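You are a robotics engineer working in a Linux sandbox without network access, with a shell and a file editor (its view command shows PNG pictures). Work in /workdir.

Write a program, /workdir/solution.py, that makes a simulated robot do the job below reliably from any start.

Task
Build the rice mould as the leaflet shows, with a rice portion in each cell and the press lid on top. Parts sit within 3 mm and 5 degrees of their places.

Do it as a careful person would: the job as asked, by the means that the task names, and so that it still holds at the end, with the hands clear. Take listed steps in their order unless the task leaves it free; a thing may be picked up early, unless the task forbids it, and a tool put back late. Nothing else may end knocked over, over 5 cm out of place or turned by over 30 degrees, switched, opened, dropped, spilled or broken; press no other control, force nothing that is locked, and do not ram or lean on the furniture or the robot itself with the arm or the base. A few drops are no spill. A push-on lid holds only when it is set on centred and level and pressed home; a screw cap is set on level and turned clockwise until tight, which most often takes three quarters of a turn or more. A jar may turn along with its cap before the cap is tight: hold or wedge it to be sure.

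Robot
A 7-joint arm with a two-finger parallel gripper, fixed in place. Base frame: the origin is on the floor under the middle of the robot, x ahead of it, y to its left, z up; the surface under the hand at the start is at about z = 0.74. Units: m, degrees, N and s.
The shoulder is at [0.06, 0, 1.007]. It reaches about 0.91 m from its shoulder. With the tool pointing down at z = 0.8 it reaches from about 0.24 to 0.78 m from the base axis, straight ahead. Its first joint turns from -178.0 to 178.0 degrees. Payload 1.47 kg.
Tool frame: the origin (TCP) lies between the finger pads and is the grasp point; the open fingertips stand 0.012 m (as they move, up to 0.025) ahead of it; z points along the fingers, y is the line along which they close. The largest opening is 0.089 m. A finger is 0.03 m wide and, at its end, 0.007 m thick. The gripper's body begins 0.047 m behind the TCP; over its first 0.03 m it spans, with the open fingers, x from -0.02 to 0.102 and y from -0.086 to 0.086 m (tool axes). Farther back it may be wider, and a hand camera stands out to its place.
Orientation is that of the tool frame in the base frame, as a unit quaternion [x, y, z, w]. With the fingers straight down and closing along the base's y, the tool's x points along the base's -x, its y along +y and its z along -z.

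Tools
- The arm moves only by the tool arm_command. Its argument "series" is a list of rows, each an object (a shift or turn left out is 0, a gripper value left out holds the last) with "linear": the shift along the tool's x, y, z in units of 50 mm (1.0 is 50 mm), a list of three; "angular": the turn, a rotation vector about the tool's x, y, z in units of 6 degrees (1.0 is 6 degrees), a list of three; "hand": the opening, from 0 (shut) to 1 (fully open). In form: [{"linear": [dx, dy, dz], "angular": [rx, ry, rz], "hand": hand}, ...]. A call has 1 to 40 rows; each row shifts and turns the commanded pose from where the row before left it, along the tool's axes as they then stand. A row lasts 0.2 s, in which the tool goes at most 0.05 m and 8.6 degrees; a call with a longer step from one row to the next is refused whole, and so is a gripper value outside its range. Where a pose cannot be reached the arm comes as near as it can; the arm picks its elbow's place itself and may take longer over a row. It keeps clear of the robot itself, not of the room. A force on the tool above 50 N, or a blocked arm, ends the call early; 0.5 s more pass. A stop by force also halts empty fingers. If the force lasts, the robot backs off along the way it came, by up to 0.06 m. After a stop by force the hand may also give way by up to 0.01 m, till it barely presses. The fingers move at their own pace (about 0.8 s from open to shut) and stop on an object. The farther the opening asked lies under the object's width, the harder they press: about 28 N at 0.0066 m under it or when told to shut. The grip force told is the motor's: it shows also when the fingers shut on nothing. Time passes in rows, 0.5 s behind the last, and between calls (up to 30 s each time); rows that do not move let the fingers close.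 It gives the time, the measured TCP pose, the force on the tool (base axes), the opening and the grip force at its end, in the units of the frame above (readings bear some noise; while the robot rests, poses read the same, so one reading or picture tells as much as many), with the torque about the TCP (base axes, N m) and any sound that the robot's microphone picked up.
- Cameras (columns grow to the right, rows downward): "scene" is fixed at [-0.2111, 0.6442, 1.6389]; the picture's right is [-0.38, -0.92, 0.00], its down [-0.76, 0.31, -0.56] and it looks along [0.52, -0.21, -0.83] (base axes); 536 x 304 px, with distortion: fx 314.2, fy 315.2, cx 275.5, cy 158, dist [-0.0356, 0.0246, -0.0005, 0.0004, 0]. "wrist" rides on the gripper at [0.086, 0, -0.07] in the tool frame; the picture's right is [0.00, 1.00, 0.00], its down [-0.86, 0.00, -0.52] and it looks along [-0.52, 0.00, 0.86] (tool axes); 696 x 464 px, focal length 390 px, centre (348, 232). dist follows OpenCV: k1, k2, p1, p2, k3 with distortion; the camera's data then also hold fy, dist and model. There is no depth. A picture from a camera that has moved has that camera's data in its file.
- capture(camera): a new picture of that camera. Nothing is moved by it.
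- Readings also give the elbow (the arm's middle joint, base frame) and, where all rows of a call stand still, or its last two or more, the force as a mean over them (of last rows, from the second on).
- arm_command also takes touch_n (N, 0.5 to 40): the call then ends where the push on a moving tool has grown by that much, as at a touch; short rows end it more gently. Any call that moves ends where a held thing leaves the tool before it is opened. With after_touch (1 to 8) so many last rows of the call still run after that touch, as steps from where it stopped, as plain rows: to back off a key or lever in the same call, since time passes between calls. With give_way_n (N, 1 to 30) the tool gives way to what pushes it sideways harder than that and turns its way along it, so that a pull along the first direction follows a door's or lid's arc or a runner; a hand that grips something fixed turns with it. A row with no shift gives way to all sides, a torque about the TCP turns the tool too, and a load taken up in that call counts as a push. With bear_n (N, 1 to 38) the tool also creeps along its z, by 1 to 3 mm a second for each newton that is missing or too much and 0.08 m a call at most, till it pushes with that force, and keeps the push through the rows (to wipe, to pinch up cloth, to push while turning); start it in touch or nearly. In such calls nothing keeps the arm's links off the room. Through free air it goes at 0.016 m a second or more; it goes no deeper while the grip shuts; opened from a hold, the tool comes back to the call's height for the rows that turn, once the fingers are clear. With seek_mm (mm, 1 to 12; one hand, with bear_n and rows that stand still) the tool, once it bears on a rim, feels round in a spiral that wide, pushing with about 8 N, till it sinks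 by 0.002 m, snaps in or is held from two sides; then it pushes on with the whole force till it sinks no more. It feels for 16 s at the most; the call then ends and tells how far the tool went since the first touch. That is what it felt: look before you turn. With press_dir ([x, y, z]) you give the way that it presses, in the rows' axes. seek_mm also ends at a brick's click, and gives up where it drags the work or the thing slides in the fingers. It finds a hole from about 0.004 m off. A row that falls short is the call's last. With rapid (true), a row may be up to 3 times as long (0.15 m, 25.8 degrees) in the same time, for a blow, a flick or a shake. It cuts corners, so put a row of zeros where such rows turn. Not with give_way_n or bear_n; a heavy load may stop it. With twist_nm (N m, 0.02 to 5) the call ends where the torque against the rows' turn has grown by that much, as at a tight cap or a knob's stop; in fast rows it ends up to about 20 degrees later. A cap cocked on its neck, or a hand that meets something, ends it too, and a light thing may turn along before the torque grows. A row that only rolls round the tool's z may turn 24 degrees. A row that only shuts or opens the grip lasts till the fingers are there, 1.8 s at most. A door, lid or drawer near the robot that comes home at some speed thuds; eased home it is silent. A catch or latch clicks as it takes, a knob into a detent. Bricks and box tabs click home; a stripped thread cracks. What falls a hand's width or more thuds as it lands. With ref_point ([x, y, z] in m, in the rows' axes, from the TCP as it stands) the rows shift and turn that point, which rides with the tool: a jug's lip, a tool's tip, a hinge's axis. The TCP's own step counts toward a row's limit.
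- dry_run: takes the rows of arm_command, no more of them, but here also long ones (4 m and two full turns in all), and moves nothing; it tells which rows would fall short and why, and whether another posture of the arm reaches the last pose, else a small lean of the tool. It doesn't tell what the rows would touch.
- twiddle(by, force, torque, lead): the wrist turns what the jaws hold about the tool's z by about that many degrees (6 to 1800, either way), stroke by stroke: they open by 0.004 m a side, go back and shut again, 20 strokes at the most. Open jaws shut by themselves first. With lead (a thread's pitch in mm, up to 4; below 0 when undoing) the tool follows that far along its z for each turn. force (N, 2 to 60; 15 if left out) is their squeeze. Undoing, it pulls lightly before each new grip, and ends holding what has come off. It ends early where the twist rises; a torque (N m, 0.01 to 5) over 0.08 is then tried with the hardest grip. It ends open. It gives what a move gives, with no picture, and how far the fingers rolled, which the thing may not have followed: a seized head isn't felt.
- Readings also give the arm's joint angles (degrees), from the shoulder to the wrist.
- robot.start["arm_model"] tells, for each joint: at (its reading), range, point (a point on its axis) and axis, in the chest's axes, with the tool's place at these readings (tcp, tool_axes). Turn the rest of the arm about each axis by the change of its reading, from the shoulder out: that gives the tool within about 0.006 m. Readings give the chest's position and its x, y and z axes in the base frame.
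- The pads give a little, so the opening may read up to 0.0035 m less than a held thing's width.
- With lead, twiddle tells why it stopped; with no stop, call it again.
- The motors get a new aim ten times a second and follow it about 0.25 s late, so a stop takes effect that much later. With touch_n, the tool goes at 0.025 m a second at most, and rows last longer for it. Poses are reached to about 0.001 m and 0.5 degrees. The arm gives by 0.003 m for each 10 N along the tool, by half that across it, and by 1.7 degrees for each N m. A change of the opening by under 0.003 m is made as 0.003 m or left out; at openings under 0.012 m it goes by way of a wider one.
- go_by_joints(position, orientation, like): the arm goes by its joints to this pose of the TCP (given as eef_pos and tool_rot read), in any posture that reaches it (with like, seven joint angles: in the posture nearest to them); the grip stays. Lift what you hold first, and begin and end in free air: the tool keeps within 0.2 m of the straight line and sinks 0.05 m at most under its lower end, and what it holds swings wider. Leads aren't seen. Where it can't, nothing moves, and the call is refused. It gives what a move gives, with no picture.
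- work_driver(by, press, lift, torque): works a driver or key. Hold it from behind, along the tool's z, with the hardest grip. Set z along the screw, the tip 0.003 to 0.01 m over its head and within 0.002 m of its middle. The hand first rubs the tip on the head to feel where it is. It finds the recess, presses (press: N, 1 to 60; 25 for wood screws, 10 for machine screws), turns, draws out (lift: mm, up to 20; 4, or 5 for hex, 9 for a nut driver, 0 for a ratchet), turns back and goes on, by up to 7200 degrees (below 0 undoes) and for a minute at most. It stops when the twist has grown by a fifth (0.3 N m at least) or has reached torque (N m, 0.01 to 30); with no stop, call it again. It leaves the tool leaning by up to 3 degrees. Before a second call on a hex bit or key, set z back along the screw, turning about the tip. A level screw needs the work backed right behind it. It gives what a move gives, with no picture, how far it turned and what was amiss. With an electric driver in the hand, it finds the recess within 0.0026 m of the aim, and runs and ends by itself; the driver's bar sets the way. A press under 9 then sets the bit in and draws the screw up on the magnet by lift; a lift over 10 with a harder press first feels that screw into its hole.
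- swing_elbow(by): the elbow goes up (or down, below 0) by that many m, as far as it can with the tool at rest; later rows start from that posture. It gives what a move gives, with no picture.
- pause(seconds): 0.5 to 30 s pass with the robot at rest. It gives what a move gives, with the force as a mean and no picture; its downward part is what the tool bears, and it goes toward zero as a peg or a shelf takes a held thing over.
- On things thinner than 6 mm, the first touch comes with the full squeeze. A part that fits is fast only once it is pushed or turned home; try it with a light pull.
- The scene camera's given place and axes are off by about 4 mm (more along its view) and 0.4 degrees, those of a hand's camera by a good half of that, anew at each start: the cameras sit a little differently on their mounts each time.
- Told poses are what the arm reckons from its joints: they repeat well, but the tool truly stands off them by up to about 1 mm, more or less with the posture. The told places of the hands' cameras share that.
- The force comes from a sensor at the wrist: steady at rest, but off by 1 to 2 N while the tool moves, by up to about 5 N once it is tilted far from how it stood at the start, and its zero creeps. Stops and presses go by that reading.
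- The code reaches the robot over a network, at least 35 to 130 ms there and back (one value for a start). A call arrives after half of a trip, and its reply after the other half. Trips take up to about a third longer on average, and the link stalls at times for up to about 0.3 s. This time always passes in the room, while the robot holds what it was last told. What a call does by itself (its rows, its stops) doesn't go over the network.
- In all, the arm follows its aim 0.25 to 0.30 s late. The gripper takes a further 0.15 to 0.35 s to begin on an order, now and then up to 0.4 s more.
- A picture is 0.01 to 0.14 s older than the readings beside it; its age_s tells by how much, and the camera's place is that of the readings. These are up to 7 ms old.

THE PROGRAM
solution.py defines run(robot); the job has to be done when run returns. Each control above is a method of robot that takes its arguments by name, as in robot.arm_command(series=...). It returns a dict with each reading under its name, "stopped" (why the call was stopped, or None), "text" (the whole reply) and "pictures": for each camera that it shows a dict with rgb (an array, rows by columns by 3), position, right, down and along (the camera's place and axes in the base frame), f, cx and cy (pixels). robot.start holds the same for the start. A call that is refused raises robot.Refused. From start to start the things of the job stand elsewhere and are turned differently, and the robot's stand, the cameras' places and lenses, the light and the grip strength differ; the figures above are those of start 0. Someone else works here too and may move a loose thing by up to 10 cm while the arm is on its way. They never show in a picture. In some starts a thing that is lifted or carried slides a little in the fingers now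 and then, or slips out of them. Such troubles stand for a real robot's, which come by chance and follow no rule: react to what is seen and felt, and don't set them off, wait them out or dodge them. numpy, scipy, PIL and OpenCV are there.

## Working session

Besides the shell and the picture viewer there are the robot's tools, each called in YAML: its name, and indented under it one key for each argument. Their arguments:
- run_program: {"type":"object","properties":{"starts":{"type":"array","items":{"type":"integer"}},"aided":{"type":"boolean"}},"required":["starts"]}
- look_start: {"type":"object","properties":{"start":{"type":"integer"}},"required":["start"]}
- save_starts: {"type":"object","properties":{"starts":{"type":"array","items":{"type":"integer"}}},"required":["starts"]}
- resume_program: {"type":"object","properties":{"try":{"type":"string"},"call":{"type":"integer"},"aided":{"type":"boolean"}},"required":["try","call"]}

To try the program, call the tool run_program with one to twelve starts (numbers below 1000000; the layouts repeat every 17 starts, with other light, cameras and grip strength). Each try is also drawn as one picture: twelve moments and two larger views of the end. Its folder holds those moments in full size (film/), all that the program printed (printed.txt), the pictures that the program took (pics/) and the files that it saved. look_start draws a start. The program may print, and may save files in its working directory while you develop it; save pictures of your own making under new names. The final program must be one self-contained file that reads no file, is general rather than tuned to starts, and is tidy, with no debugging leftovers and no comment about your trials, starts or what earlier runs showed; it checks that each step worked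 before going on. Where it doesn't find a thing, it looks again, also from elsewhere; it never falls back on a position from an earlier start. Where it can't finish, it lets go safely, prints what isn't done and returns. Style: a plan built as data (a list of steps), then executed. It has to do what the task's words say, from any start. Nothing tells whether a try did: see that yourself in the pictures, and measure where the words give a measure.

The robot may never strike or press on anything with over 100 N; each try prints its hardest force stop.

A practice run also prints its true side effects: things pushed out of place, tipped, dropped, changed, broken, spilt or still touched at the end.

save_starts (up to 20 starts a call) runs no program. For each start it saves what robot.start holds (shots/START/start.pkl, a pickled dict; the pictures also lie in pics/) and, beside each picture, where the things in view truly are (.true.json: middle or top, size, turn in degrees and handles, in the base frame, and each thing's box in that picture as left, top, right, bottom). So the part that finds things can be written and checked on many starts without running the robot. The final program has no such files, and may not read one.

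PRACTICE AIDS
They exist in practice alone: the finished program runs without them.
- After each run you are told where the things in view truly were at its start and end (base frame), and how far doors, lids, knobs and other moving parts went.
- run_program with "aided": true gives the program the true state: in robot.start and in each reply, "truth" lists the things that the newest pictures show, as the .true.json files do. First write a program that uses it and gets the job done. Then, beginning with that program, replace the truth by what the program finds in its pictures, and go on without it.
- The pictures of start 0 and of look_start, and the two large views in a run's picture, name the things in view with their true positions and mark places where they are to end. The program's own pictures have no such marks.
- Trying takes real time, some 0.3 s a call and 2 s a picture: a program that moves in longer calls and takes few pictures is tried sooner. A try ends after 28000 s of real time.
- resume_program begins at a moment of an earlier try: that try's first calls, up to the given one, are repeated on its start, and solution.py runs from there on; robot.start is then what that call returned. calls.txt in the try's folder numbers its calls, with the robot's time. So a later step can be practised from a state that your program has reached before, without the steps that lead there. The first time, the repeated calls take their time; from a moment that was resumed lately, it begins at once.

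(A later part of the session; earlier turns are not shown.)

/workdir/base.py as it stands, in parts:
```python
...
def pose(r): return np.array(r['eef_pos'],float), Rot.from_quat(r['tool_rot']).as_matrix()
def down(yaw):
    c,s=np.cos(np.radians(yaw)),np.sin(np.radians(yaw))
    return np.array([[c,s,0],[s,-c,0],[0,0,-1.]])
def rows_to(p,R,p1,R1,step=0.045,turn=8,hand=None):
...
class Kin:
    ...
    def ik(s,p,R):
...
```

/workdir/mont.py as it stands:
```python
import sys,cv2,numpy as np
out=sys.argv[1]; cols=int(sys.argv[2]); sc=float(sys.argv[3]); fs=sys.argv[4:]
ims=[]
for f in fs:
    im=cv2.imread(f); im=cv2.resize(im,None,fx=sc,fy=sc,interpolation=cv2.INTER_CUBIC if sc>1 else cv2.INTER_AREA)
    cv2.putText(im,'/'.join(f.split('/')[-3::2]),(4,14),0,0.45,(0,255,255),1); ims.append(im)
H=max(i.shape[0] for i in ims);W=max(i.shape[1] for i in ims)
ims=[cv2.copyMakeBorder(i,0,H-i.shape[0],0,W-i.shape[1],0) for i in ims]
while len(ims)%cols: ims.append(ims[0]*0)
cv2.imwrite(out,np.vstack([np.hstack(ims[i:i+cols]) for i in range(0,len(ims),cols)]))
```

```bash
cd /workdir; R=runs/004_start8; grep -E '^(go|zero|joints|ik|   rest)' $R/printed.txt | cut -c1-175 | head -64; ls $R/pics/*wrist.png | xargs -n1 basename | tr '\n' ' '; P=($(ls $R/pics/*wrist.png)); python3 mont.py v/a.png 5 0.45 ${P[@]:1}; python3 -c "
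import cv2,sys
ims=[cv2.resize(cv2.imread(f)[::-1,::-1],None,fx=1.1,fy=1.1,interpolation=cv2.INTER_CUBIC) for f in '${P[*]: -2}'.split()]
cv2.imwrite('v/b.png',cv2.hconcat(ims))"
```

```text
ik [ -0.  -16.5   0.  128.4   0.   68.1 -90. ] 2.4760623185335675e-07
joints 5.2 [0.4501, 0.0003, 0.9997] [0.708, 0.706, -0.001, 0.0] None [1.0, -16.3, -0.8, 128.3, -0.4, 68.1, -89.4] [0.1, 0.6, 0.0] 0.0887 0.1
zero 6.0 [0.4502, 0.0003, 0.9999] [0.708, 0.706, -0.001, 0.0] None [0.9, -16.3, -0.7, 128.3, -0.4, 68.1, -89.4] [-0.3, 0.2, 0.2] 0.0887 0.1
zero 6.7 [0.4501, 0.0003, 0.9998] [0.709, 0.705, -0.001, 0.0] None [0.9, -16.3, -0.7, 128.3, -0.4, 68.1, -89.4] [-0.2, 0.3, 0.1] 0.0887 0.1
zero 7.5 [0.4501, 0.0003, 0.9998] [0.709, 0.705, -0.001, 0.0] None [0.9, -16.3, -0.7, 128.3, -0.4, 68.1, -89.4] [-0.2, 0.1, 0.0] 0.0887 0.1
go [ 0.3951 -0.0484  0.9259] 8.9 [0.3953, -0.0492, 0.9266] [0.836, 0.533, 0.114, -0.07] None [-4.8, -25.6, -11.6, 149.7, 12.7, 53.3, -87.9] [0.3, -0.1, 0.3] 0.0887 0.1
   rest 9.9 [0.3953, -0.049, 0.9256] [0.835, 0.534, 0.112, -0.07] None [-4.8, -25.4, -11.5, 149.7, 12.6, 53.2, -87.9] [0.0, 0.5, 0.4] 0.0887 0.0
go [ 0.3988 -0.0525  0.9259] 11.8 [0.3986, -0.0527, 0.9257] [0.977, 0.17, 0.129, -0.023] None [-14.8, -31.8, 2.1, 157.0, 13.6, 43.0, -41.7] [-0.2, -0.2, 0.3] 0.0887 0.0
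   rest 12.8 [0.3985, -0.0526, 0.9258] [0.976, 0.172, 0.128, -0.023] None [-14.7, -31.8, 2.0, 157.0, 13.5, 43.0, -41.9] [-0.1, -0.3, 0.3] 0.0887 0.0
go [ 0.3986 -0.0581  0.9259] 14.7 [0.3983, -0.0586, 0.9259] [0.968, -0.214, 0.128, 0.028] None [-29.4, -35.4, 22.2, 158.2, 13.3, 41.0, 6.6] [-0.7, -0.1, -0.3] 0.0887 0.0
   rest 15.7 [0.3983, -0.0584, 0.9259] [0.968, -0.212, 0.129, 0.028] None [-29.3, -35.4, 22.2, 158.2, 13.3, 41.0, 6.5] [-0.5, -0.5, -0.3] 0.0887 0.2
go [ 0.3945 -0.0618  0.9259] 17.9 [0.3955, -0.0612, 0.9268] [0.812, -0.569, 0.104, 0.077] None [-44.8, -35.4, 40.4, 151.8, 11.6, 50.0, 54.5] [0.4, -0.3, 0.2] 0.0887 0.2
   rest 18.9 [0.3954, -0.0612, 0.9261] [0.812, -0.569, 0.105, 0.077] None [-44.8, -35.3, 40.5, 151.9, 11.6, 49.9, 54.5] [-0.3, -0.5, -0.3] 0.0887 0.0
go [ 0.3889 -0.0616  0.9259] 20.8 [0.389, -0.062, 0.9262] [-0.532, 0.837, -0.07, -0.109] None [-61.1, -34.2, 54.1, 143.2, 14.2, 62.5, 95.1] [0.1, 0.1, -0.2] 0.0887 0.0
   rest 21.8 [0.3888, -0.0621, 0.9262] [-0.534, 0.836, -0.07, -0.109] None [-61.0, -34.2, 54.1, 143.2, 14.2, 62.5, 94.9] [0.0, -0.2, 0.0] 0.0887 0.1
go [0.4498 0.0711 0.8202] 23.5 [0.4509, 0.071, 0.8207] [-0.532, 0.837, -0.07, -0.112] None [-90.6, -26.1, 105.1, 133.7, 17.4, 50.7, 116.5] [-0.6, -0.4, -0.1] 0.0887 0.1
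   rest 24.5 [0.4502, 0.0707, 0.8205] [-0.533, 0.836, -0.07, -0.11] None [-90.3, -25.9, 104.8, 133.9, 17.5, 50.4, 116.4] [-0.2, -0.3, -0.4] 0.0887 0.1
go [ 0.3598 -0.1289  0.8202] 26.1 [0.3583, -0.1288, 0.82] [-0.531, 0.838, -0.069, -0.109] None [-77.9, -22.3, 65.8, 155.8, 9.5, 37.1, 93.2] [-0.3, 0.3, -0.2] 0.0887 0.0
   rest 27.2 [0.3585, -0.1284, 0.8199] [-0.531, 0.837, -0.07, -0.11] None [-78.1, -22.4, 66.1, 155.8, 9.4, 37.1, 93.5] [-0.4, 0.4, -0.1] 0.0887 0.1
go [ 0.3423 -0.1464  0.8244] 30.4 [0.3422, -0.1463, 0.8243] [0.976, -0.217, 0.0, 0.0] None [-50.3, -15.4, 24.5, 158.3, 10.7, 36.3, -10.1] [0.0, 0.2, 0.0] 0.0887 0.1
   rest 31.4 [0.3422, -0.1462, 0.8244] [0.976, -0.217, 0.0, 0.0] None [-50.3, -15.5, 24.5, 158.3, 10.7, 36.3, -10.2] [-0.2, 0.3, 0.0] 0.0887 0.0
go [0.4323 0.0536 0.8244] 33.9 [0.4326, 0.0527, 0.8243] [0.976, -0.217, 0.0, 0.001] None [-41.4, -4.9, 49.9, 147.1, 6.2, 36.3, 28.5] [-0.2, 0.1, 0.5] 0.0887 0.0
   rest 34.9 [0.4328, 0.0527, 0.8243] [0.976, -0.217, 0.0, 0.001] None [-41.4, -4.8, 49.9, 147.0, 6.2, 36.3, 28.5] [0.0, 0.1, -0.2] 0.0887 0.1
go [ 0.606  -0.0935  0.8914] 38.5 [0.6063, -0.0927, 0.8918] [-0.593, 0.8, -0.051, -0.07] None [-34.4, 25.1, 33.2, 100.7, -26.0, 63.0, 116.4] [-0.2, 0.2, -0.1] 0.0887 0.0
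   rest 39.6 [0.6062, -0.0926, 0.8918] [-0.593, 0.8, -0.051, -0.07] None [-34.5, 25.1, 33.2, 100.7, -26.0, 63.0, 116.5] [-0.1, -0.1, 0.2] 0.0887 0.0
go [ 0.6145 -0.089   0.8914] 42.6 [0.6136, -0.089, 0.8909] [0.986, -0.146, 0.086, 0.014] None [-56.4, 24.1, 52.3, 112.2, -29.1, 45.9, 27.9] [-0.6, -0.3, -0.2] 0.0887 0.0
   rest 43.7 [0.6139, -0.0885, 0.8911] [0.985, -0.146, 0.086, 0.014] None [-56.4, 24.1, 52.3, 112.2, -29.1, 45.9, 27.9] [-0.2, -0.5, 0.0] 0.0887 0.1
go [ 0.61   -0.0805  0.8914] 46.8 [0.6104, -0.0811, 0.8918] [0.802, 0.591, 0.073, -0.049] None [-69.0, 43.5, 71.1, 103.2, -35.6, 61.8, -60.2] [0.0, 0.2, 0.1] 0.0887 0.0
   rest 47.8 [0.6103, -0.0811, 0.8915] [0.803, 0.589, 0.073, -0.05] None [-69.0, 43.5, 71.1, 103.3, -35.5, 61.8, -60.0] [0.0, 0.3, 0.2] 0.0887 0.1
go [ 0.4379 -0.3864  0.8627] 50.0 [0.4385, -0.3874, 0.8626] [0.778, 0.622, 0.066, -0.056] None [-102.7, 50.1, 71.0, 99.1, -40.3, 71.1, -98.8] [0.0, 0.5, -0.5] 0.0887 0.0
   rest 51.1 [0.4392, -0.3871, 0.8629] [0.777, 0.623, 0.066, -0.056] None [-102.6, 50.1, 71.0, 99.1, -40.2, 71.1, -98.8] [0.0, 0.3, -0.3] 0.0887 0.1
go [ 0.4376 -0.3859  0.8627] 54.1 [0.4372, -0.3866, 0.8636] [0.99, -0.115, 0.085, 0.009] None [-102.0, 27.8, 58.7, 117.0, -27.0, 42.4, -15.7] [0.1, 0.3, -0.4] 0.0887 0.0
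   rest 55.2 [0.4376, -0.3863, 0.8637] [0.99, -0.114, 0.085, 0.009] None [-102.0, 27.9, 58.8, 117.0, -27.0, 42.4, -15.8] [0.0, 0.3, -0.1] 0.0887 0.1
go [ 0.4017 -0.3049  0.8099] 56.4 [0.4012, -0.3045, 0.8088] [0.993, -0.114, 0.002, 0.001] None [-99.0, 22.7, 57.7, 129.6, -29.6, 41.5, -7.3] [-0.4, 0.2, 0.1] 0.0887 0.0
   rest 57.5 [0.4015, -0.3047, 0.809] [0.993, -0.114, 0.002, 0.0] None [-99.0, 22.9, 57.8, 129.5, -29.5, 41.6, -7.4] [-0.2, 0.0, 0.3] 0.0887 0.0
go [ 0.4119 -0.3213  0.8099] 60.5 [0.412, -0.3217, 0.8105] [0.781, 0.625, 0.001, 0.001] None [-107.8, 38.8, 69.8, 123.2, -47.8, 52.5, -86.6] [-0.4, 0.2, -0.4] 0.0887 0.0
   rest 61.5 [0.4119, -0.3217, 0.8103] [0.782, 0.623, 0.0, 0.001] None [-107.8, 38.7, 69.7, 123.2, -47.8, 52.4, -86.4] [-0.5, 0.5, -0.5] 0.0887 0.1
go [0.45 0.   1.  ] 65.0 [0.4502, -0.0002, 0.9993] [1.0, -0.001, -0.002, -0.002] None [-133.5, 22.2, 139.2, 127.9, -15.1, 70.1, 13.1] [-0.4, 0.3, -0.2] 0.0887 0.0
go [0.44   0.2247 0.8647] 68.1 [0.4401, 0.2244, 0.8635] [0.705, 0.704, 0.06, -0.062] None [-93.1, -1.3, 120.6, 136.0, 15.6, 39.9, -74.2] [-0.2, 0.4, 0.2] 0.0887 0.0
   rest 69.1 [0.44, 0.2242, 0.8636] [0.705, 0.704, 0.06, -0.062] None [-93.2, -1.2, 120.6, 136.1, 15.5, 39.8, -74.1] [-0.4, 0.4, 0.1] 0.0887 0.1
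go [0.4287 0.236  0.8647] 72.2 [0.4284, 0.2362, 0.8642] [0.996, 0.001, 0.087, 0.001] None [-98.7, 3.0, 133.0, 140.2, -14.0, 34.4, 45.3] [-0.4, 0.1, -0.1] 0.0887 0.0
   rest 73.2 [0.4287, 0.2361, 0.8645] [0.996, 0.002, 0.087, 0.001] None [-98.7, 3.0, 133.0, 140.2, -14.0, 34.4, 45.0] [-0.3, 0.3, -0.2] 0.0887 0.0
go [0.44   0.2473 0.8647] 76.4 [0.4394, 0.2471, 0.8653] [-0.702, 0.707, -0.064, -0.06] None [-100.4, -11.8, 135.5, 123.7, -0.2, 53.5, 125.8] [-0.5, -0.1, -0.3] 0.0887 0.1
   rest 77.5 [0.4393, 0.247, 0.8653] [-0.703, 0.706, -0.064, -0.061] None [-100.4, -11.7, 135.5, 123.7, -0.2, 53.5, 125.7] [-0.5, -0.3, -0.1] 0.0887 0.0
go [0.6    0.2605 0.8927] 79.7 [0.6007, 0.2619, 0.8925] [0.705, -0.704, 0.06, 0.062] None [-123.4, -38.9, 141.7, 82.8, 14.8, 69.9, 108.3] [-0.3, -0.1, -0.2] 0.0887 0.0
   rest 80.7 [0.6007, 0.2619, 0.8925] [0.705, -0.704, 0.06, 0.062] None [-123.4, -38.9, 141.7, 82.8, 14.8, 69.9, 108.3] [-0.5, -0.1, -0.5] 0.0887 0.0
go [0.5995 0.26   0.8927] 83.9 [0.599, 0.2595, 0.8929] [0.996, 0.002, 0.09, 0.001] None [-126.8, -25.1, 150.2, 102.8, 10.3, 46.2, 20.0] [0.1, 0.2, -0.1] 0.0887 0.1
   rest 85.0 [0.599, 0.2598, 0.8929] [0.996, 0.001, 0.09, 0.002] None [-126.7, -25.2, 150.2, 102.8, 10.3, 46.2, 20.1] [-0.4, 0.1, 0.3] 0.0887 0.0
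go [0.6    0.2595 0.8927] 88.0 [0.6003, 0.2597, 0.8925] [0.704, 0.705, 0.061, -0.065] None [-132.2, -29.6, 149.2, 94.8, 28.7, 59.0, -84.2] [-0.4, 0.6, 0.0] 0.0887 0.1
   rest 89.1 [0.6004, 0.2595, 0.8929] [0.705, 0.703, 0.061, -0.065] None [-132.2, -29.5, 149.1, 94.8, 28.6, 59.0, -84.0] [-0.4, 0.4, -0.1] 0.0887 0.0
go [0.582  0.3043 0.8274] 90.3 [0.5812, 0.3041, 0.8267] [0.704, 0.705, 0.06, -0.061] None [-127.9, -35.3, 150.8, 97.7, 33.1, 50.7, -83.2] [-0.3, 0.3, -0.2] 0.0887 0.0
   rest 91.3 [0.5817, 0.3042, 0.8272] [0.704, 0.704, 0.061, -0.061] None [-127.9, -35.3, 150.8, 97.7, 33.2, 50.7, -83.2] [-0.1, 0.3, -0.3] 0.0887 0.1
go [0.5563 0.22   0.8274] 95.2 [0.5567, 0.22, 0.827] [0.996, -0.002, 0.089, -0.002] None [-102.6, -32.4, 124.7, 118.1, 36.6, 37.9, 0.6] [-0.3, 0.0, 0.0] 0.0887 0.2
   rest 96.2 [0.5566, 0.22, 0.827] [0.996, -0.001, 0.089, -0.003] None [-102.6, -32.4, 124.7, 118.1, 36.6, 37.9, 0.6] [-0.1, -0.1, 0.2] 0.0887 0.1
go [0.45 0.   1.05] 99.4 [0.4517, -0.0, 1.0509] [0.706, 0.708, 0.0, 0.001] None [-105.2, 38.4, 124.3, 118.7, -31.0, 86.0, -61.9] [-0.4, 0.3, 0.1] 0.0887 0.1
ik [   0.    -7.2    0.   103.     0.    84.2 -150. ] 2.6930815544240864e-06
joints 102.6 [0.5001, 0.0001, 1.0999] [0.258, 0.966, 0.0, 0.0] None [-1.2, -7.2, 1.2, 103.0, 0.1, 84.1, -150.2] [0.1, 0.4, -0.3] 0.0887 0.1
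go [0.62 0.   1.02] 104.1 [0.6198, -0.0004, 1.0198] [0.088, 0.978, 0.016, 0.19] None [-0.4, 0.5, 0.4, 115.4, -0.1, 42.2, -169.6] [-0.1, 0.1, -0.2] 0.0887 0.1
   rest 105.2 [0.6199, -0.0003, 1.0202] [0.088, 0.977, 0.017, 0.192] None [-0.4, 0.4, 0.4, 115.5, -0.1, 42.0, -169.6] [-0.1, 0.0, -0.4] 0.0887 0.1
go [ 0.62 -0.1   1.02] 108.5 [0.6202, -0.1, 1.02] [0.083, 0.967, 0.023, 0.241] None [-95.2, 36.9, 96.6, 115.8, -48.4, 46.7, -149.3] [-0.2, -0.8, -0.2] 0.0887 0.0
   rest 109.5 [0.6202, -0.0999, 1.0201] [0.083, 0.967, 0.022, 0.24] None [-95.2, 36.9, 96.6, 115.8, -48.4, 46.7, -149.3] [-0.1, -0.6, -0.1] 0.0887 0.0
go [0.62 0.1  1.02] 111.3 [0.6199, 0.102, 1.0192] [0.083, 0.967, 0.021, 0.24] None [-74.1, 22.5, 93.5, 116.4, -44.0, 44.1, -129.2] [-0.6, 0.3, -0.2] 0.0887 0.0
   rest 112.3 [0.6197, 0.0999, 1.0194] [0.083, 0.967, 0.022, 0.24] None [-74.6, 22.7, 93.8, 116.5, -44.0, 44.0, -129.3] [-0.1, -0.9, 0.0] 0.0887 0.1
000_wrist.png 008_wrist.png 012_wrist.png 015_wrist.png 019_wrist.png 022_wrist.png 026_wrist.png 029_wrist.png 033_wrist.png 036_wrist.png 040_wrist.png 044_wrist.png 047_wrist.png 051_wrist.png 055_wrist.png 058_wrist.png 062_wrist.png 067_wrist.png 071_wrist.png 074_wrist.png 078_wrist.png 082_wrist.png 085_wrist.png 089_wrist.png 093_wrist.png 099_wrist.png 103_wrist.png 106_wrist.png 
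```

View /workdir/v/a.png

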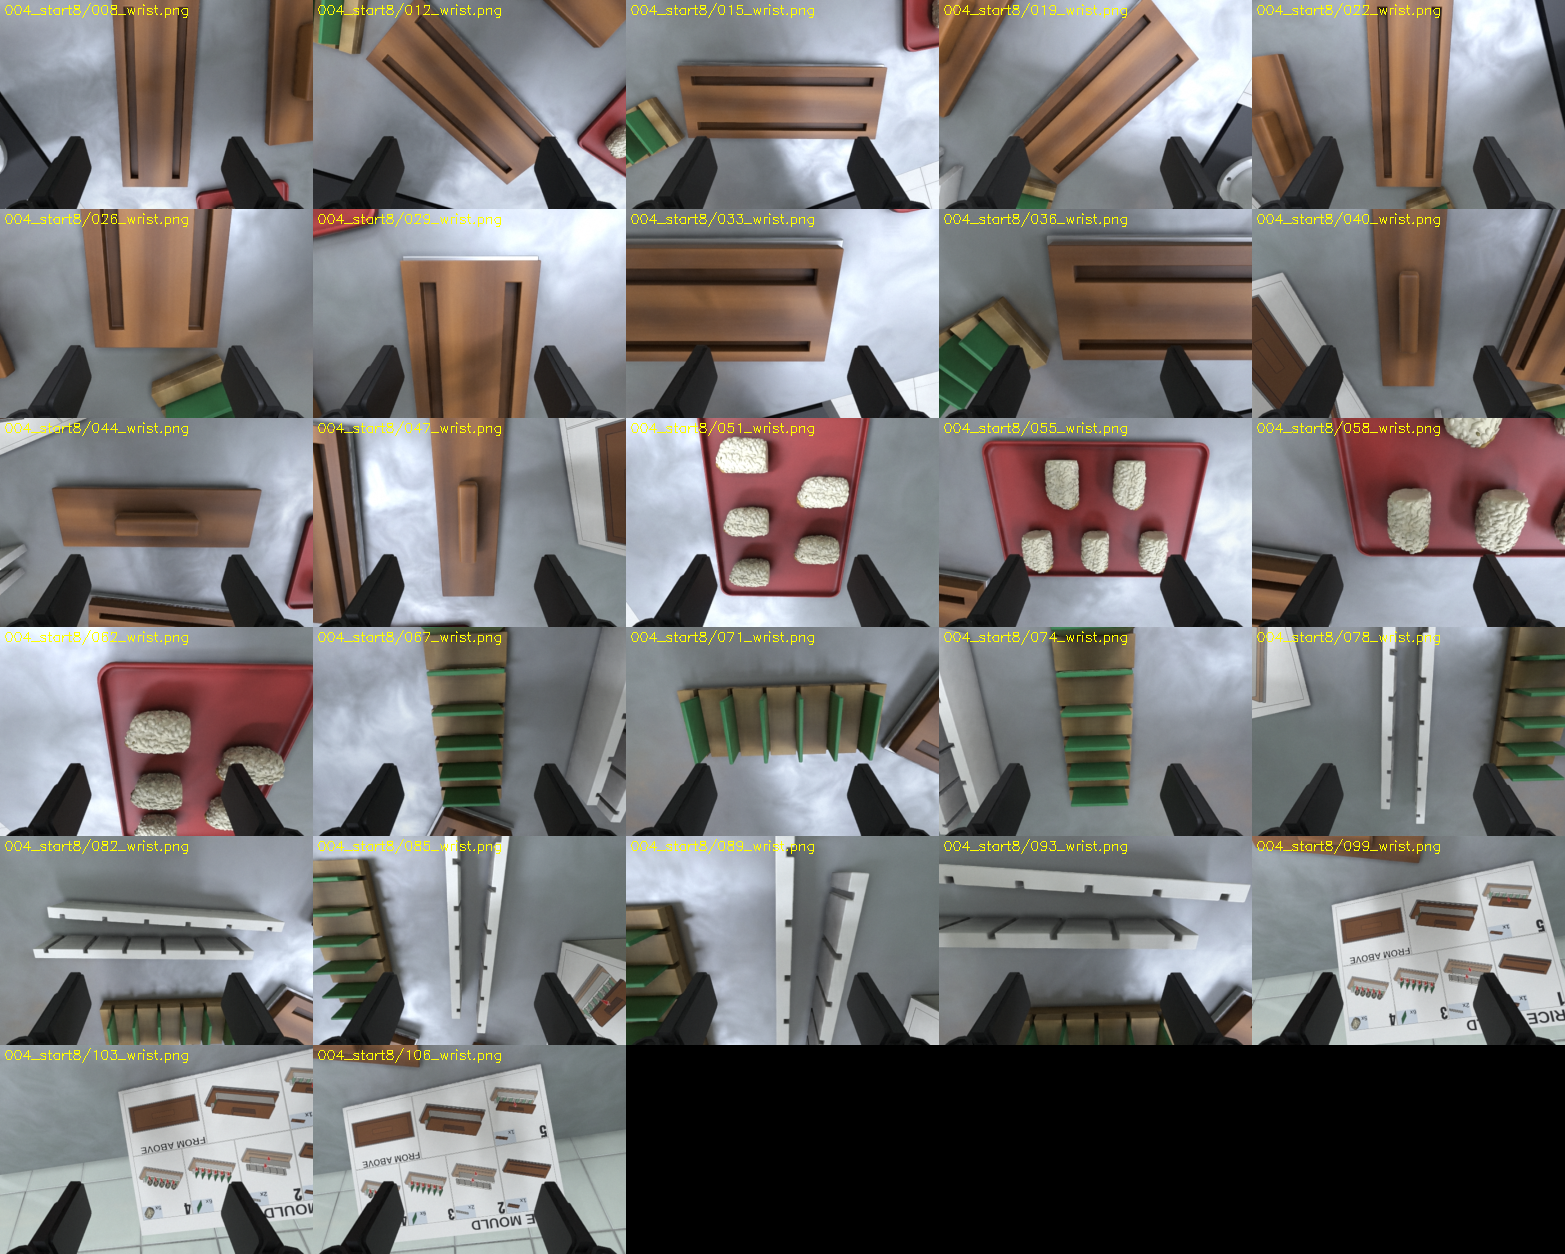

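View /workdir/v/b.png

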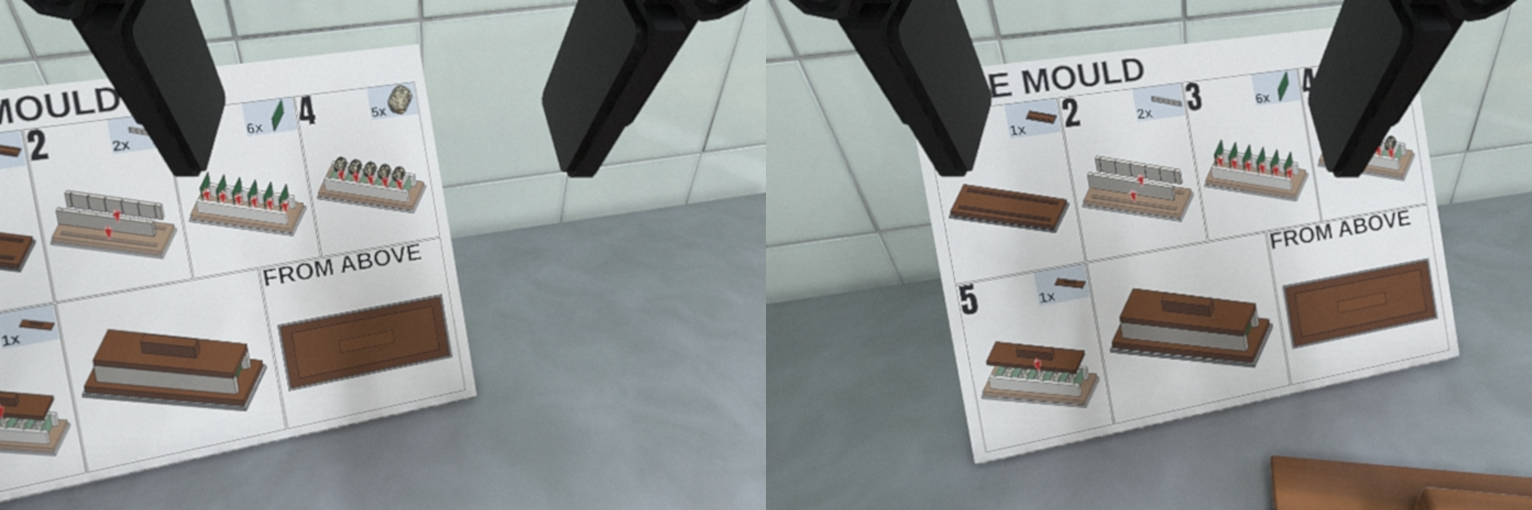

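```bash
cd /workdir; cat > dev.py <<'EOF'
import json,cv2,numpy as np,glob
def load(f):
    f=f.replace('.png','').replace('.json','')
    p=json.load(open(f+'.json')); p['rgb']=cv2.imread(f+'.png')[:,:,::-1].copy()
    for k in ('position','right','down','along'): p[k]=np.array(p[k])
    return p
def proj(p,X):
    d=X-p['position']; z=d@p['along']
    return np.stack([p['cx']+p['f']*(d@p['right'])/z,p['cy']+p['f']*(d@p['down'])/z],-1)
def rect(p,c,yaw,z,xr,yr,res):
    a=np.radians(yaw); u=np.array([np.cos(a),np.sin(a),0]); v=np.array([-np.sin(a),np.cos(a),0])
    xs=np.arange(xr[0],xr[1],res); ys=np.arange(yr[1],yr[0],-res)
    X=np.array([c[0],c[1],z])+xs[None,:,None]*u+ys[:,None,None]*v
    uv=proj(p,X).astype(np.float32)
    im=cv2.remap(p['rgb'][:,:,::-1].copy(),uv[...,0],uv[...,1],cv2.INTER_CUBIC)
    for x in np.arange(np.ceil(xr[0]*100),xr[1]*100):
        i=int(round((x/100-xr[0])/res)); cv2.line(im,(i,0),(i,6),(0,255,255)); 
        if x%2==0: cv2.putText(im,str(int(x*10)),(i-8,18),0,0.35,(0,255,255))
    for y in np.arange(np.ceil(yr[0]*100),yr[1]*100):
        j=int(round((yr[1]-y/100)/res)); cv2.line(im,(0,j),(6,j),(0,255,255)); cv2.putText(im,str(int(y*10)),(8,j+4),0,0.35,(0,255,255))
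    return im
EOF
python3 -c "
from dev import *
P='runs/004_start8/pics/%03d_wrist'
a=rect(load(P%15),(0.392,-0.055),65,0.766,(-.16,.16),(-.07,.07),0.0002)
b=rect(load(P%82),(0.582,0.275),90,0.79,(-.16,.16),(-.06,.02),0.0002)
c=rect(load(P%44),(0.608,-0.087),-107,0.754,(-.16,.16),(-.05,.05),0.0002)
cv2.imwrite('v/a.png',np.vstack([a,b,c]))
ims=[cv2.imread(P%k+'.png') for k in (29,36,58,93)]
cv2.imwrite('v/b.png',cv2.resize(np.vstack([np.hstack(ims[:2]),np.hstack(ims[2:])]),None,fx=1.15,fy=1.15,interpolation=cv2.INTER_CUBIC))
"
```

```text
(no output)
```

View /workdir/v/a.png

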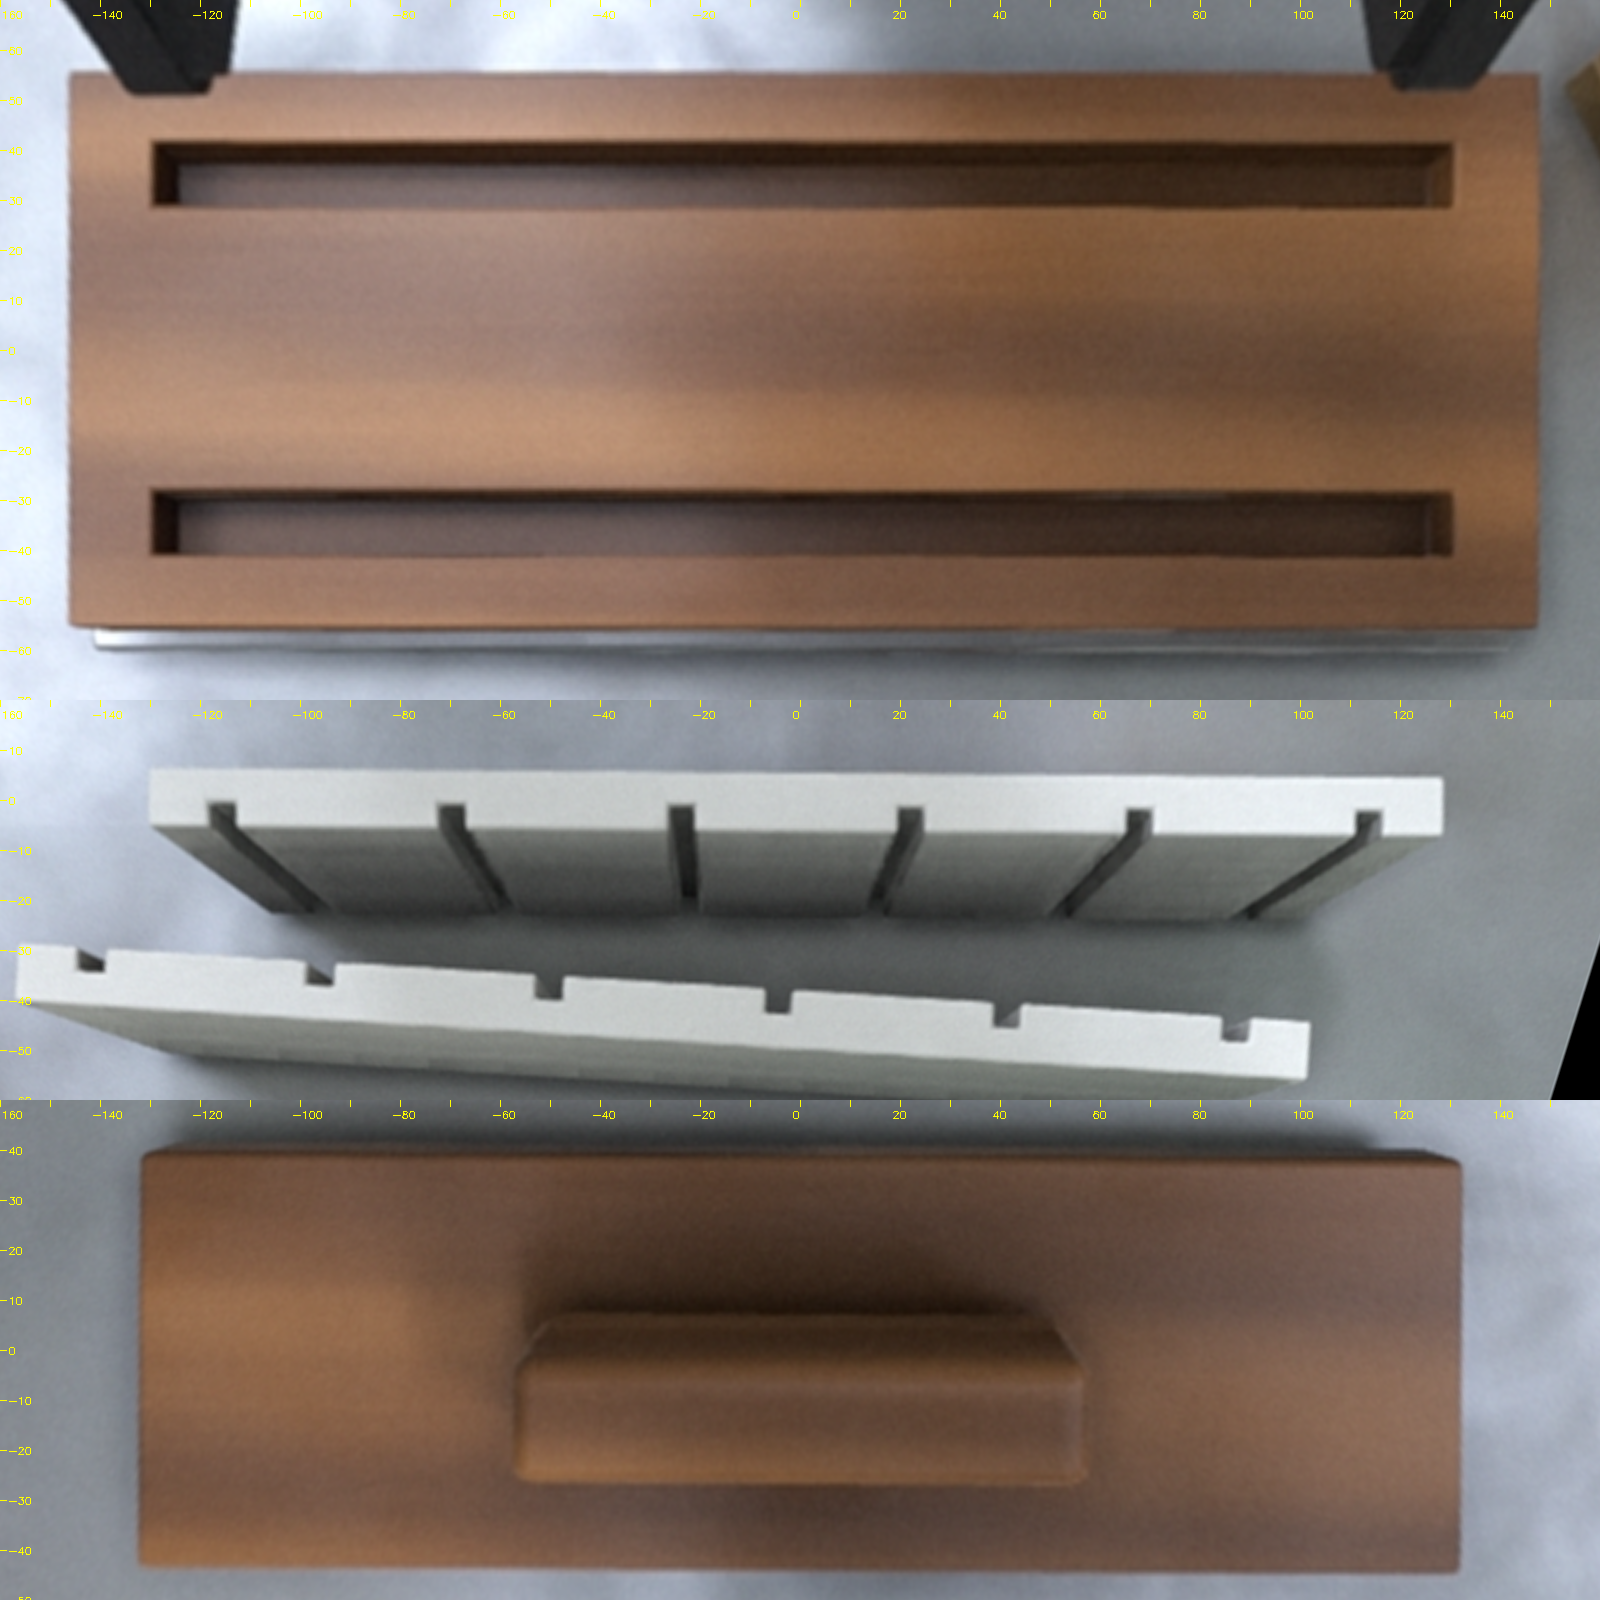

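View /workdir/v/b.png

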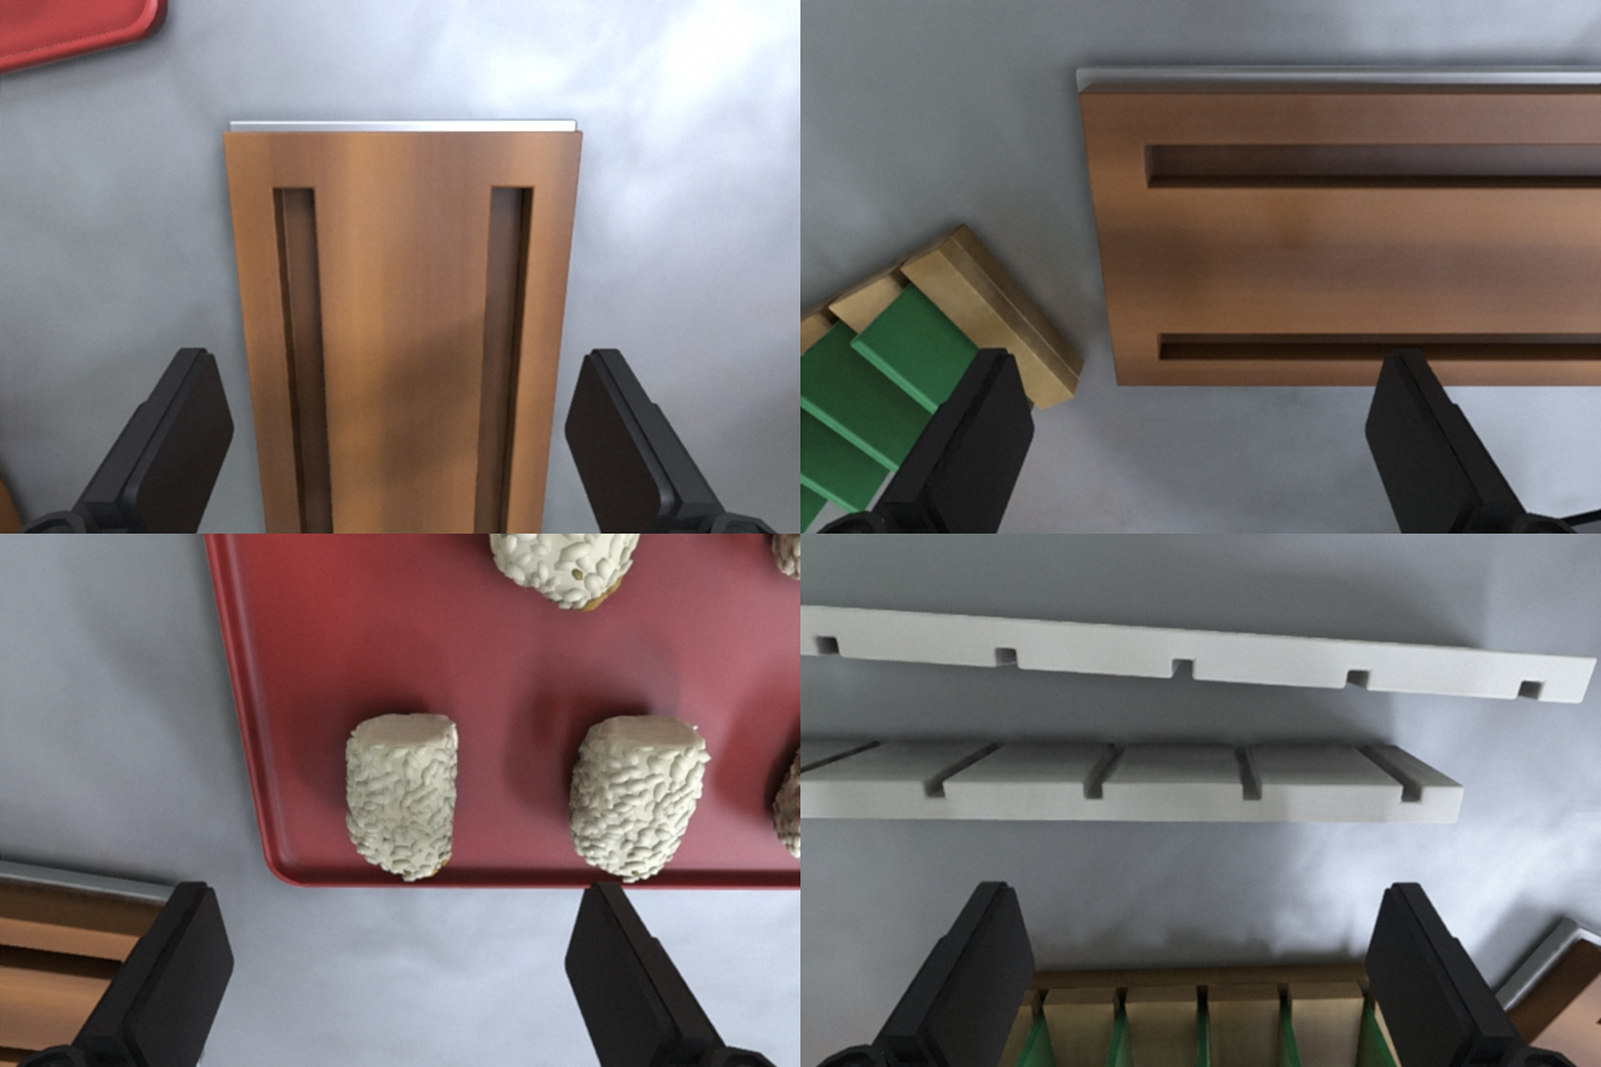

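```bash
cd /workdir; cat > exp_head.py <<'EOF'
CAM=np.array([0.086,0,-0.07]); 
def ry(a): return Rot.from_euler('y',a,degrees=True).as_matrix()
def rx(a): return Rot.from_euler('x',a,degrees=True).as_matrix()
def run(robot):
    st={'r':robot.start}; K=Kin(robot.start)
    def show(tag):
        r=st['r']; print(tag,r['t'],r['eef_pos'],r['tool_rot'],r['stopped'],r['wrist_force'],r['grip_width'],r['grasp_force'])
    def go(p1,R1,hand=None,step=0.045,**k):
        p,R=pose(st['r'])
        rows=rows_to(p,R,np.array(p1,float),R1,hand=hand,step=step)
        for i in range(0,len(rows),40):
            st['r']=robot.arm_command(series=rows[i:i+40],**k)
        show('go %s'%np.round(p1,4))
    def hand(h):
        st['r']=robot.arm_command(series=[{'hand':h}]); show('hand %.3f'%h)
    def snap():
        st['r']=robot.pause(seconds=0.5); show('   rest')
        return robot.capture(camera='wrist')
    def joints(p,R):
        q,e=K.ik(np.array(p),R)
        st['r']=robot.go_by_joints(position=list(map(float,p)),orientation=Rot.from_matrix(R).as_quat().tolist(),like=q.tolist()); show('joints')
    def truth(r,name): print([(t['centre'],t['yaw'],t['tilt'],t['size']) for t in r['truth'] if t['name']==name])
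EOF
cat base.py exp_head.py > solution.py; cat >> solution.py <<'EOF'
    joints([0.392,-0.055,0.86],down(65))
    for k in range(6):
        st['r']=robot.arm_command(series=[{'linear':[0.004,0,0]}]); show('x.2')
    for k in range(6):
        st['r']=robot.arm_command(series=[{'linear':[0,-0.004,0]}]); show('y-.2')
    for h in (1,0.6,0.37,0.15,0.05,0):
        hand(h); go([0.392,-0.055,0.80],down(65)); 
        if h==1: go([0.392,-0.055,0.80],down(-25))
        go([0.392,-0.055,0.77],down(-25 if h==1 else 65),touch_n=3,step=0.002)
        st['r']=robot.pause(seconds=0.5); show('   rest'); 
        if h==1: print(st['r']['text'])
        go([0.392,-0.055,0.83],down(65)); snap()
    # push the base sideways
    n=np.array([np.cos(np.radians(-25)),np.sin(np.radians(-25)),0]); B=np.array([0.392,-0.055,0.777])
    go(B+n*0.08+[0,0,0.05],down(65)); go(B+n*0.08,down(65)); go(B+n*0.05,down(65),touch_n=15,step=0.002); print(st['r']['text']); go(B+n*0.08,down(65)); go(B+n*0.08+[0,0,0.1],down(65))
    truth(snap(),'mould base')
    # rice
    hand(0.6)
    joints([0.415,-0.308,0.88],down(-13)); go([0.415,-0.308,0.775],down(-13))
    for w in (0.042,0.039,0.036,0.033,0.030):
        hand(w/0.0889)
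    go([0.415,-0.308,0.85],down(-13)); truth(snap(),'rice portion')
    go([0.415,-0.308,0.776],down(-13)); hand(0.6); go([0.415,-0.308,0.88],down(-13))
    # divider
    hand(0.22); joints([0.442,0.146,0.88],down(2)); go([0.442,0.146,0.792],down(2)); snap(); hand(0); snap(); go([0.442,0.146,0.86],down(2)); truth(snap(),'divider')
    go([0.442,0.146,0.792],down(2),touch_n=4); hand(0.22);go([0.442,0.146,0.88],down(2))
    # wall
    hand(0.33); joints([0.582,0.275,0.88],down(90)); go([0.582,0.275,0.782],down(90)); snap(); hand(0); snap(); go([0.582,0.275,0.88],down(90)); truth(snap(),'slotted wall')
    n=np.array([np.cos(np.radians(-25)),np.sin(np.radians(-25)),0]); B=np.array([0.392,-0.055,0.88])
    joints(B+n*0.035,down(65)); go(B+n*0.035-[0,0,0.068],down(65)); snap(); go(B+n*0.035-[0,0,0.085],down(65),touch_n=4,step=0.002);truth(snap(),'slotted wall')
EOF
```

```text
(no output)
```

run_program:
  starts: [8]
  aided: true

```text
start 8: the program ran to its end; ended at 121 s after 109 calls; force stops 0; side effects: md wall is still touched; picture: runs/005_start8/film.png
truly, at the start (base frame, m): mould base middle [0.392, -0.055, 0.753], turned 65.0 degrees; slotted wall middle [0.625, 0.248, 0.765], turned -93.0 degrees; slotted wall middle [0.582, 0.275, 0.765], turned 90.0 degrees; divider middle [0.435, 0.326, 0.772], turned -88.0 degrees; divider middle [0.437, 0.29, 0.772], turned -88.0 degrees; divider middle [0.438, 0.254, 0.772], turned -88.0 degrees; divider middle [0.439, 0.218, 0.772], turned -88.0 degrees; divider middle [0.441, 0.182, 0.772], turned -88.0 degrees; divider middle [0.442, 0.146, 0.772], turned -88.0 degrees; rice portion middle [0.415, -0.308, 0.76], turned -103.0 degrees; rice portion middle [0.399, -0.377,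 0.76], turned -103.0 degrees; rice portion middle [0.382, -0.445, 0.76], turned -103.0 degrees; rice portion middle [0.486, -0.362, 0.76], turned -103.0 degrees; rice portion middle [0.47, -0.43, 0.76], turned -103.0 degrees; press lid middle [0.608, -0.087, 0.764], turned -107.0 degrees; red tray middle [0.438, -0.386, 0.745], turned -103.0 degrees
truly, at the end (base frame, m): mould base middle [0.389, -0.053, 0.753], turned 65.0 degrees; slotted wall middle [0.625, 0.248, 0.765], turned -93.0 degrees; slotted wall middle [0.425, -0.07, 0.791], turned 65.0 degrees; divider middle [0.435, 0.326, 0.772], turned -88.0 degrees; divider middle [0.437, 0.29, 0.772], turned -88.0 degrees; divider middle [0.438, 0.254, 0.772], turned -88.0 degrees; divider middle [0.439, 0.218, 0.772], turned -88.0 degrees; divider middle [0.441, 0.182, 0.772], turned -88.0 degrees; divider middle [0.441, 0.147, 0.772], turned -88.0 degrees; rice portion middle [0.415, -0.308, 0.76], turned -103.0 degrees; rice portion middle [0.399, -0.377, 0.76], turned -103.0 degrees; rice portion middle [0.382, -0.445, 0.76], turned -103.0 degrees; press lid middle [0.608, -0.087, 0.764], turned -107.0 degrees; divider rack middle [0.439, 0.236, 0.751], turned -88.0 degrees; red tray middle [0.438, -0.386, 0.745], turned -103.0 degrees; mould leaflet middle [0.838, 0.036, 0.873], turned -87.0 degrees
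2] [1.0, 0.019, 0.003, 0.003] None [-0.3, 0.4, -0.2] 0.004 23.4
[([0.435, 0.326, 0.772], -88.0, 0, [0.004, 0.066, 0.04]), ([0.437, 0.29, 0.772], -88.0, 0, [0.004, 0.066, 0.04]), ([0.438, 0.254, 0.772], -88.0, 0, [0.004, 0.066, 0.04]), ([0.439, 0.218, 0.772], -88.0, 0, [0.004, 0.066, 0.04]), ([0.441, 0.182, 0.772], -88.0, 0, [0.004, 0.066, 0.04]), ([0.442, 0.146, 0.84], -88.0, 0, [0.004, 0.066, 0.04])]
go [0.442 0.146 0.792] 100.9 [0.4415, 0.1455, 0.7921] [1.0, 0.015, 0.0, -0.001] None [0.1, 0.7, -0.2] 0.004 23.5
hand 0.220 102.1 [0.4413, 0.1468, 0.7921] [1.0, 0.015, 0.0, -0.001] None [0.2, 0.1, -0.2] 0.0201 0.0
go [0.442 0.146 0.88 ] 103.1 [0.4426, 0.1457, 0.8793] [1.0, 0.019, -0.002, -0.001] None [0.0, 0.3, -0.5] 0.0201 0.0
hand 0.330 104.3 [0.4424, 0.1457, 0.8795] [1.0, 0.019, -0.002, -0.001] None [0.1, 0.4, -0.4] 0.0288 0.2
joints 106.6 [0.5824, 0.2752, 0.8798] [0.708, 0.706, -0.001, 0.001] None [-0.1, 0.1, -0.1] 0.0288 0.1
go [0.582 0.275 0.782] 107.8 [0.5816, 0.275, 0.7822] [0.705, 0.709, -0.001, 0.0] None [0.5, 0.2, -0.2] 0.0288 0.2
   rest 108.8 [0.5815, 0.275, 0.7826] [0.705, 0.709, -0.001, 0.001] None [0.2, 0.4, 0.2] 0.0288 0.0
hand 0.000 110.4 [0.5815, 0.275, 0.7825] [0.706, 0.708, -0.001, 0.0] None [-0.1, 0.4, 0.2] 0.0121 26.3
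   rest 111.4 [0.5815, 0.275, 0.7825] [0.706, 0.708, -0.001, 0.0] None [-0.3, 0.5, -0.1] 0.0121 26.0
go [0.582 0.275 0.88 ] 112.8 [0.5818, 0.2745, 0.8798] [0.708, 0.706, 0.002, -0.003] None [-0.2, 0.4, -1.3] 0.0121 26.2
   rest 113.9 [0.5818, 0.2746, 0.8798] [0.708, 0.706, 0.002, -0.003] None [-0.1, 0.1, -1.5] 0.0121 25.6
[([0.625, 0.248, 0.765], -93.0, 0, [0.26, 0.012, 0.05]), ([0.582, 0.274, 0.862], 90.0, 1, [0.26, 0.012, 0.05])]
joints 116.5 [0.4244, -0.07, 0.8804] [0.843, 0.539, 0.0, -0.001] None [-0.3, 0.0, -1.6] 0.0121 25.2
go [ 0.4237 -0.0698  0.812 ] 117.5 [0.4241, -0.0692, 0.8117] [0.845, 0.535, 0.001, 0.0] None [-0.1, -0.1, -1.6] 0.0121 26.2
   rest 118.5 [0.4232, -0.0695, 0.8114] [0.845, 0.535, 0.001, 0.0] None [-0.2, 0.1, -1.5] 0.0121 26.0
go [ 0.4237 -0.0698  0.795 ] 120.0 [0.4246, -0.0692, 0.8085] [0.845, 0.535, 0.001, 0.0] stopped in row 5: the force on the tool changed by as much as was asked; the commanded pose now lies on the row's line, as far along as the tool got [-0.8, 0.4, 0.4] 0.0121 26.2
   rest 121.1 [0.4246, -0.0693, 0.8085] [0.845, 0.535, 0.001, 0.0] None [-0.3, -0.3, 0.5] 0.0121 25.9
[([0.625, 0.248, 0.765], -93.0, 0, [0.26, 0.012, 0.05]), ([0.425, -0.07, 0.791], 65.0, 0, [0.26, 0.012, 0.05])]
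```

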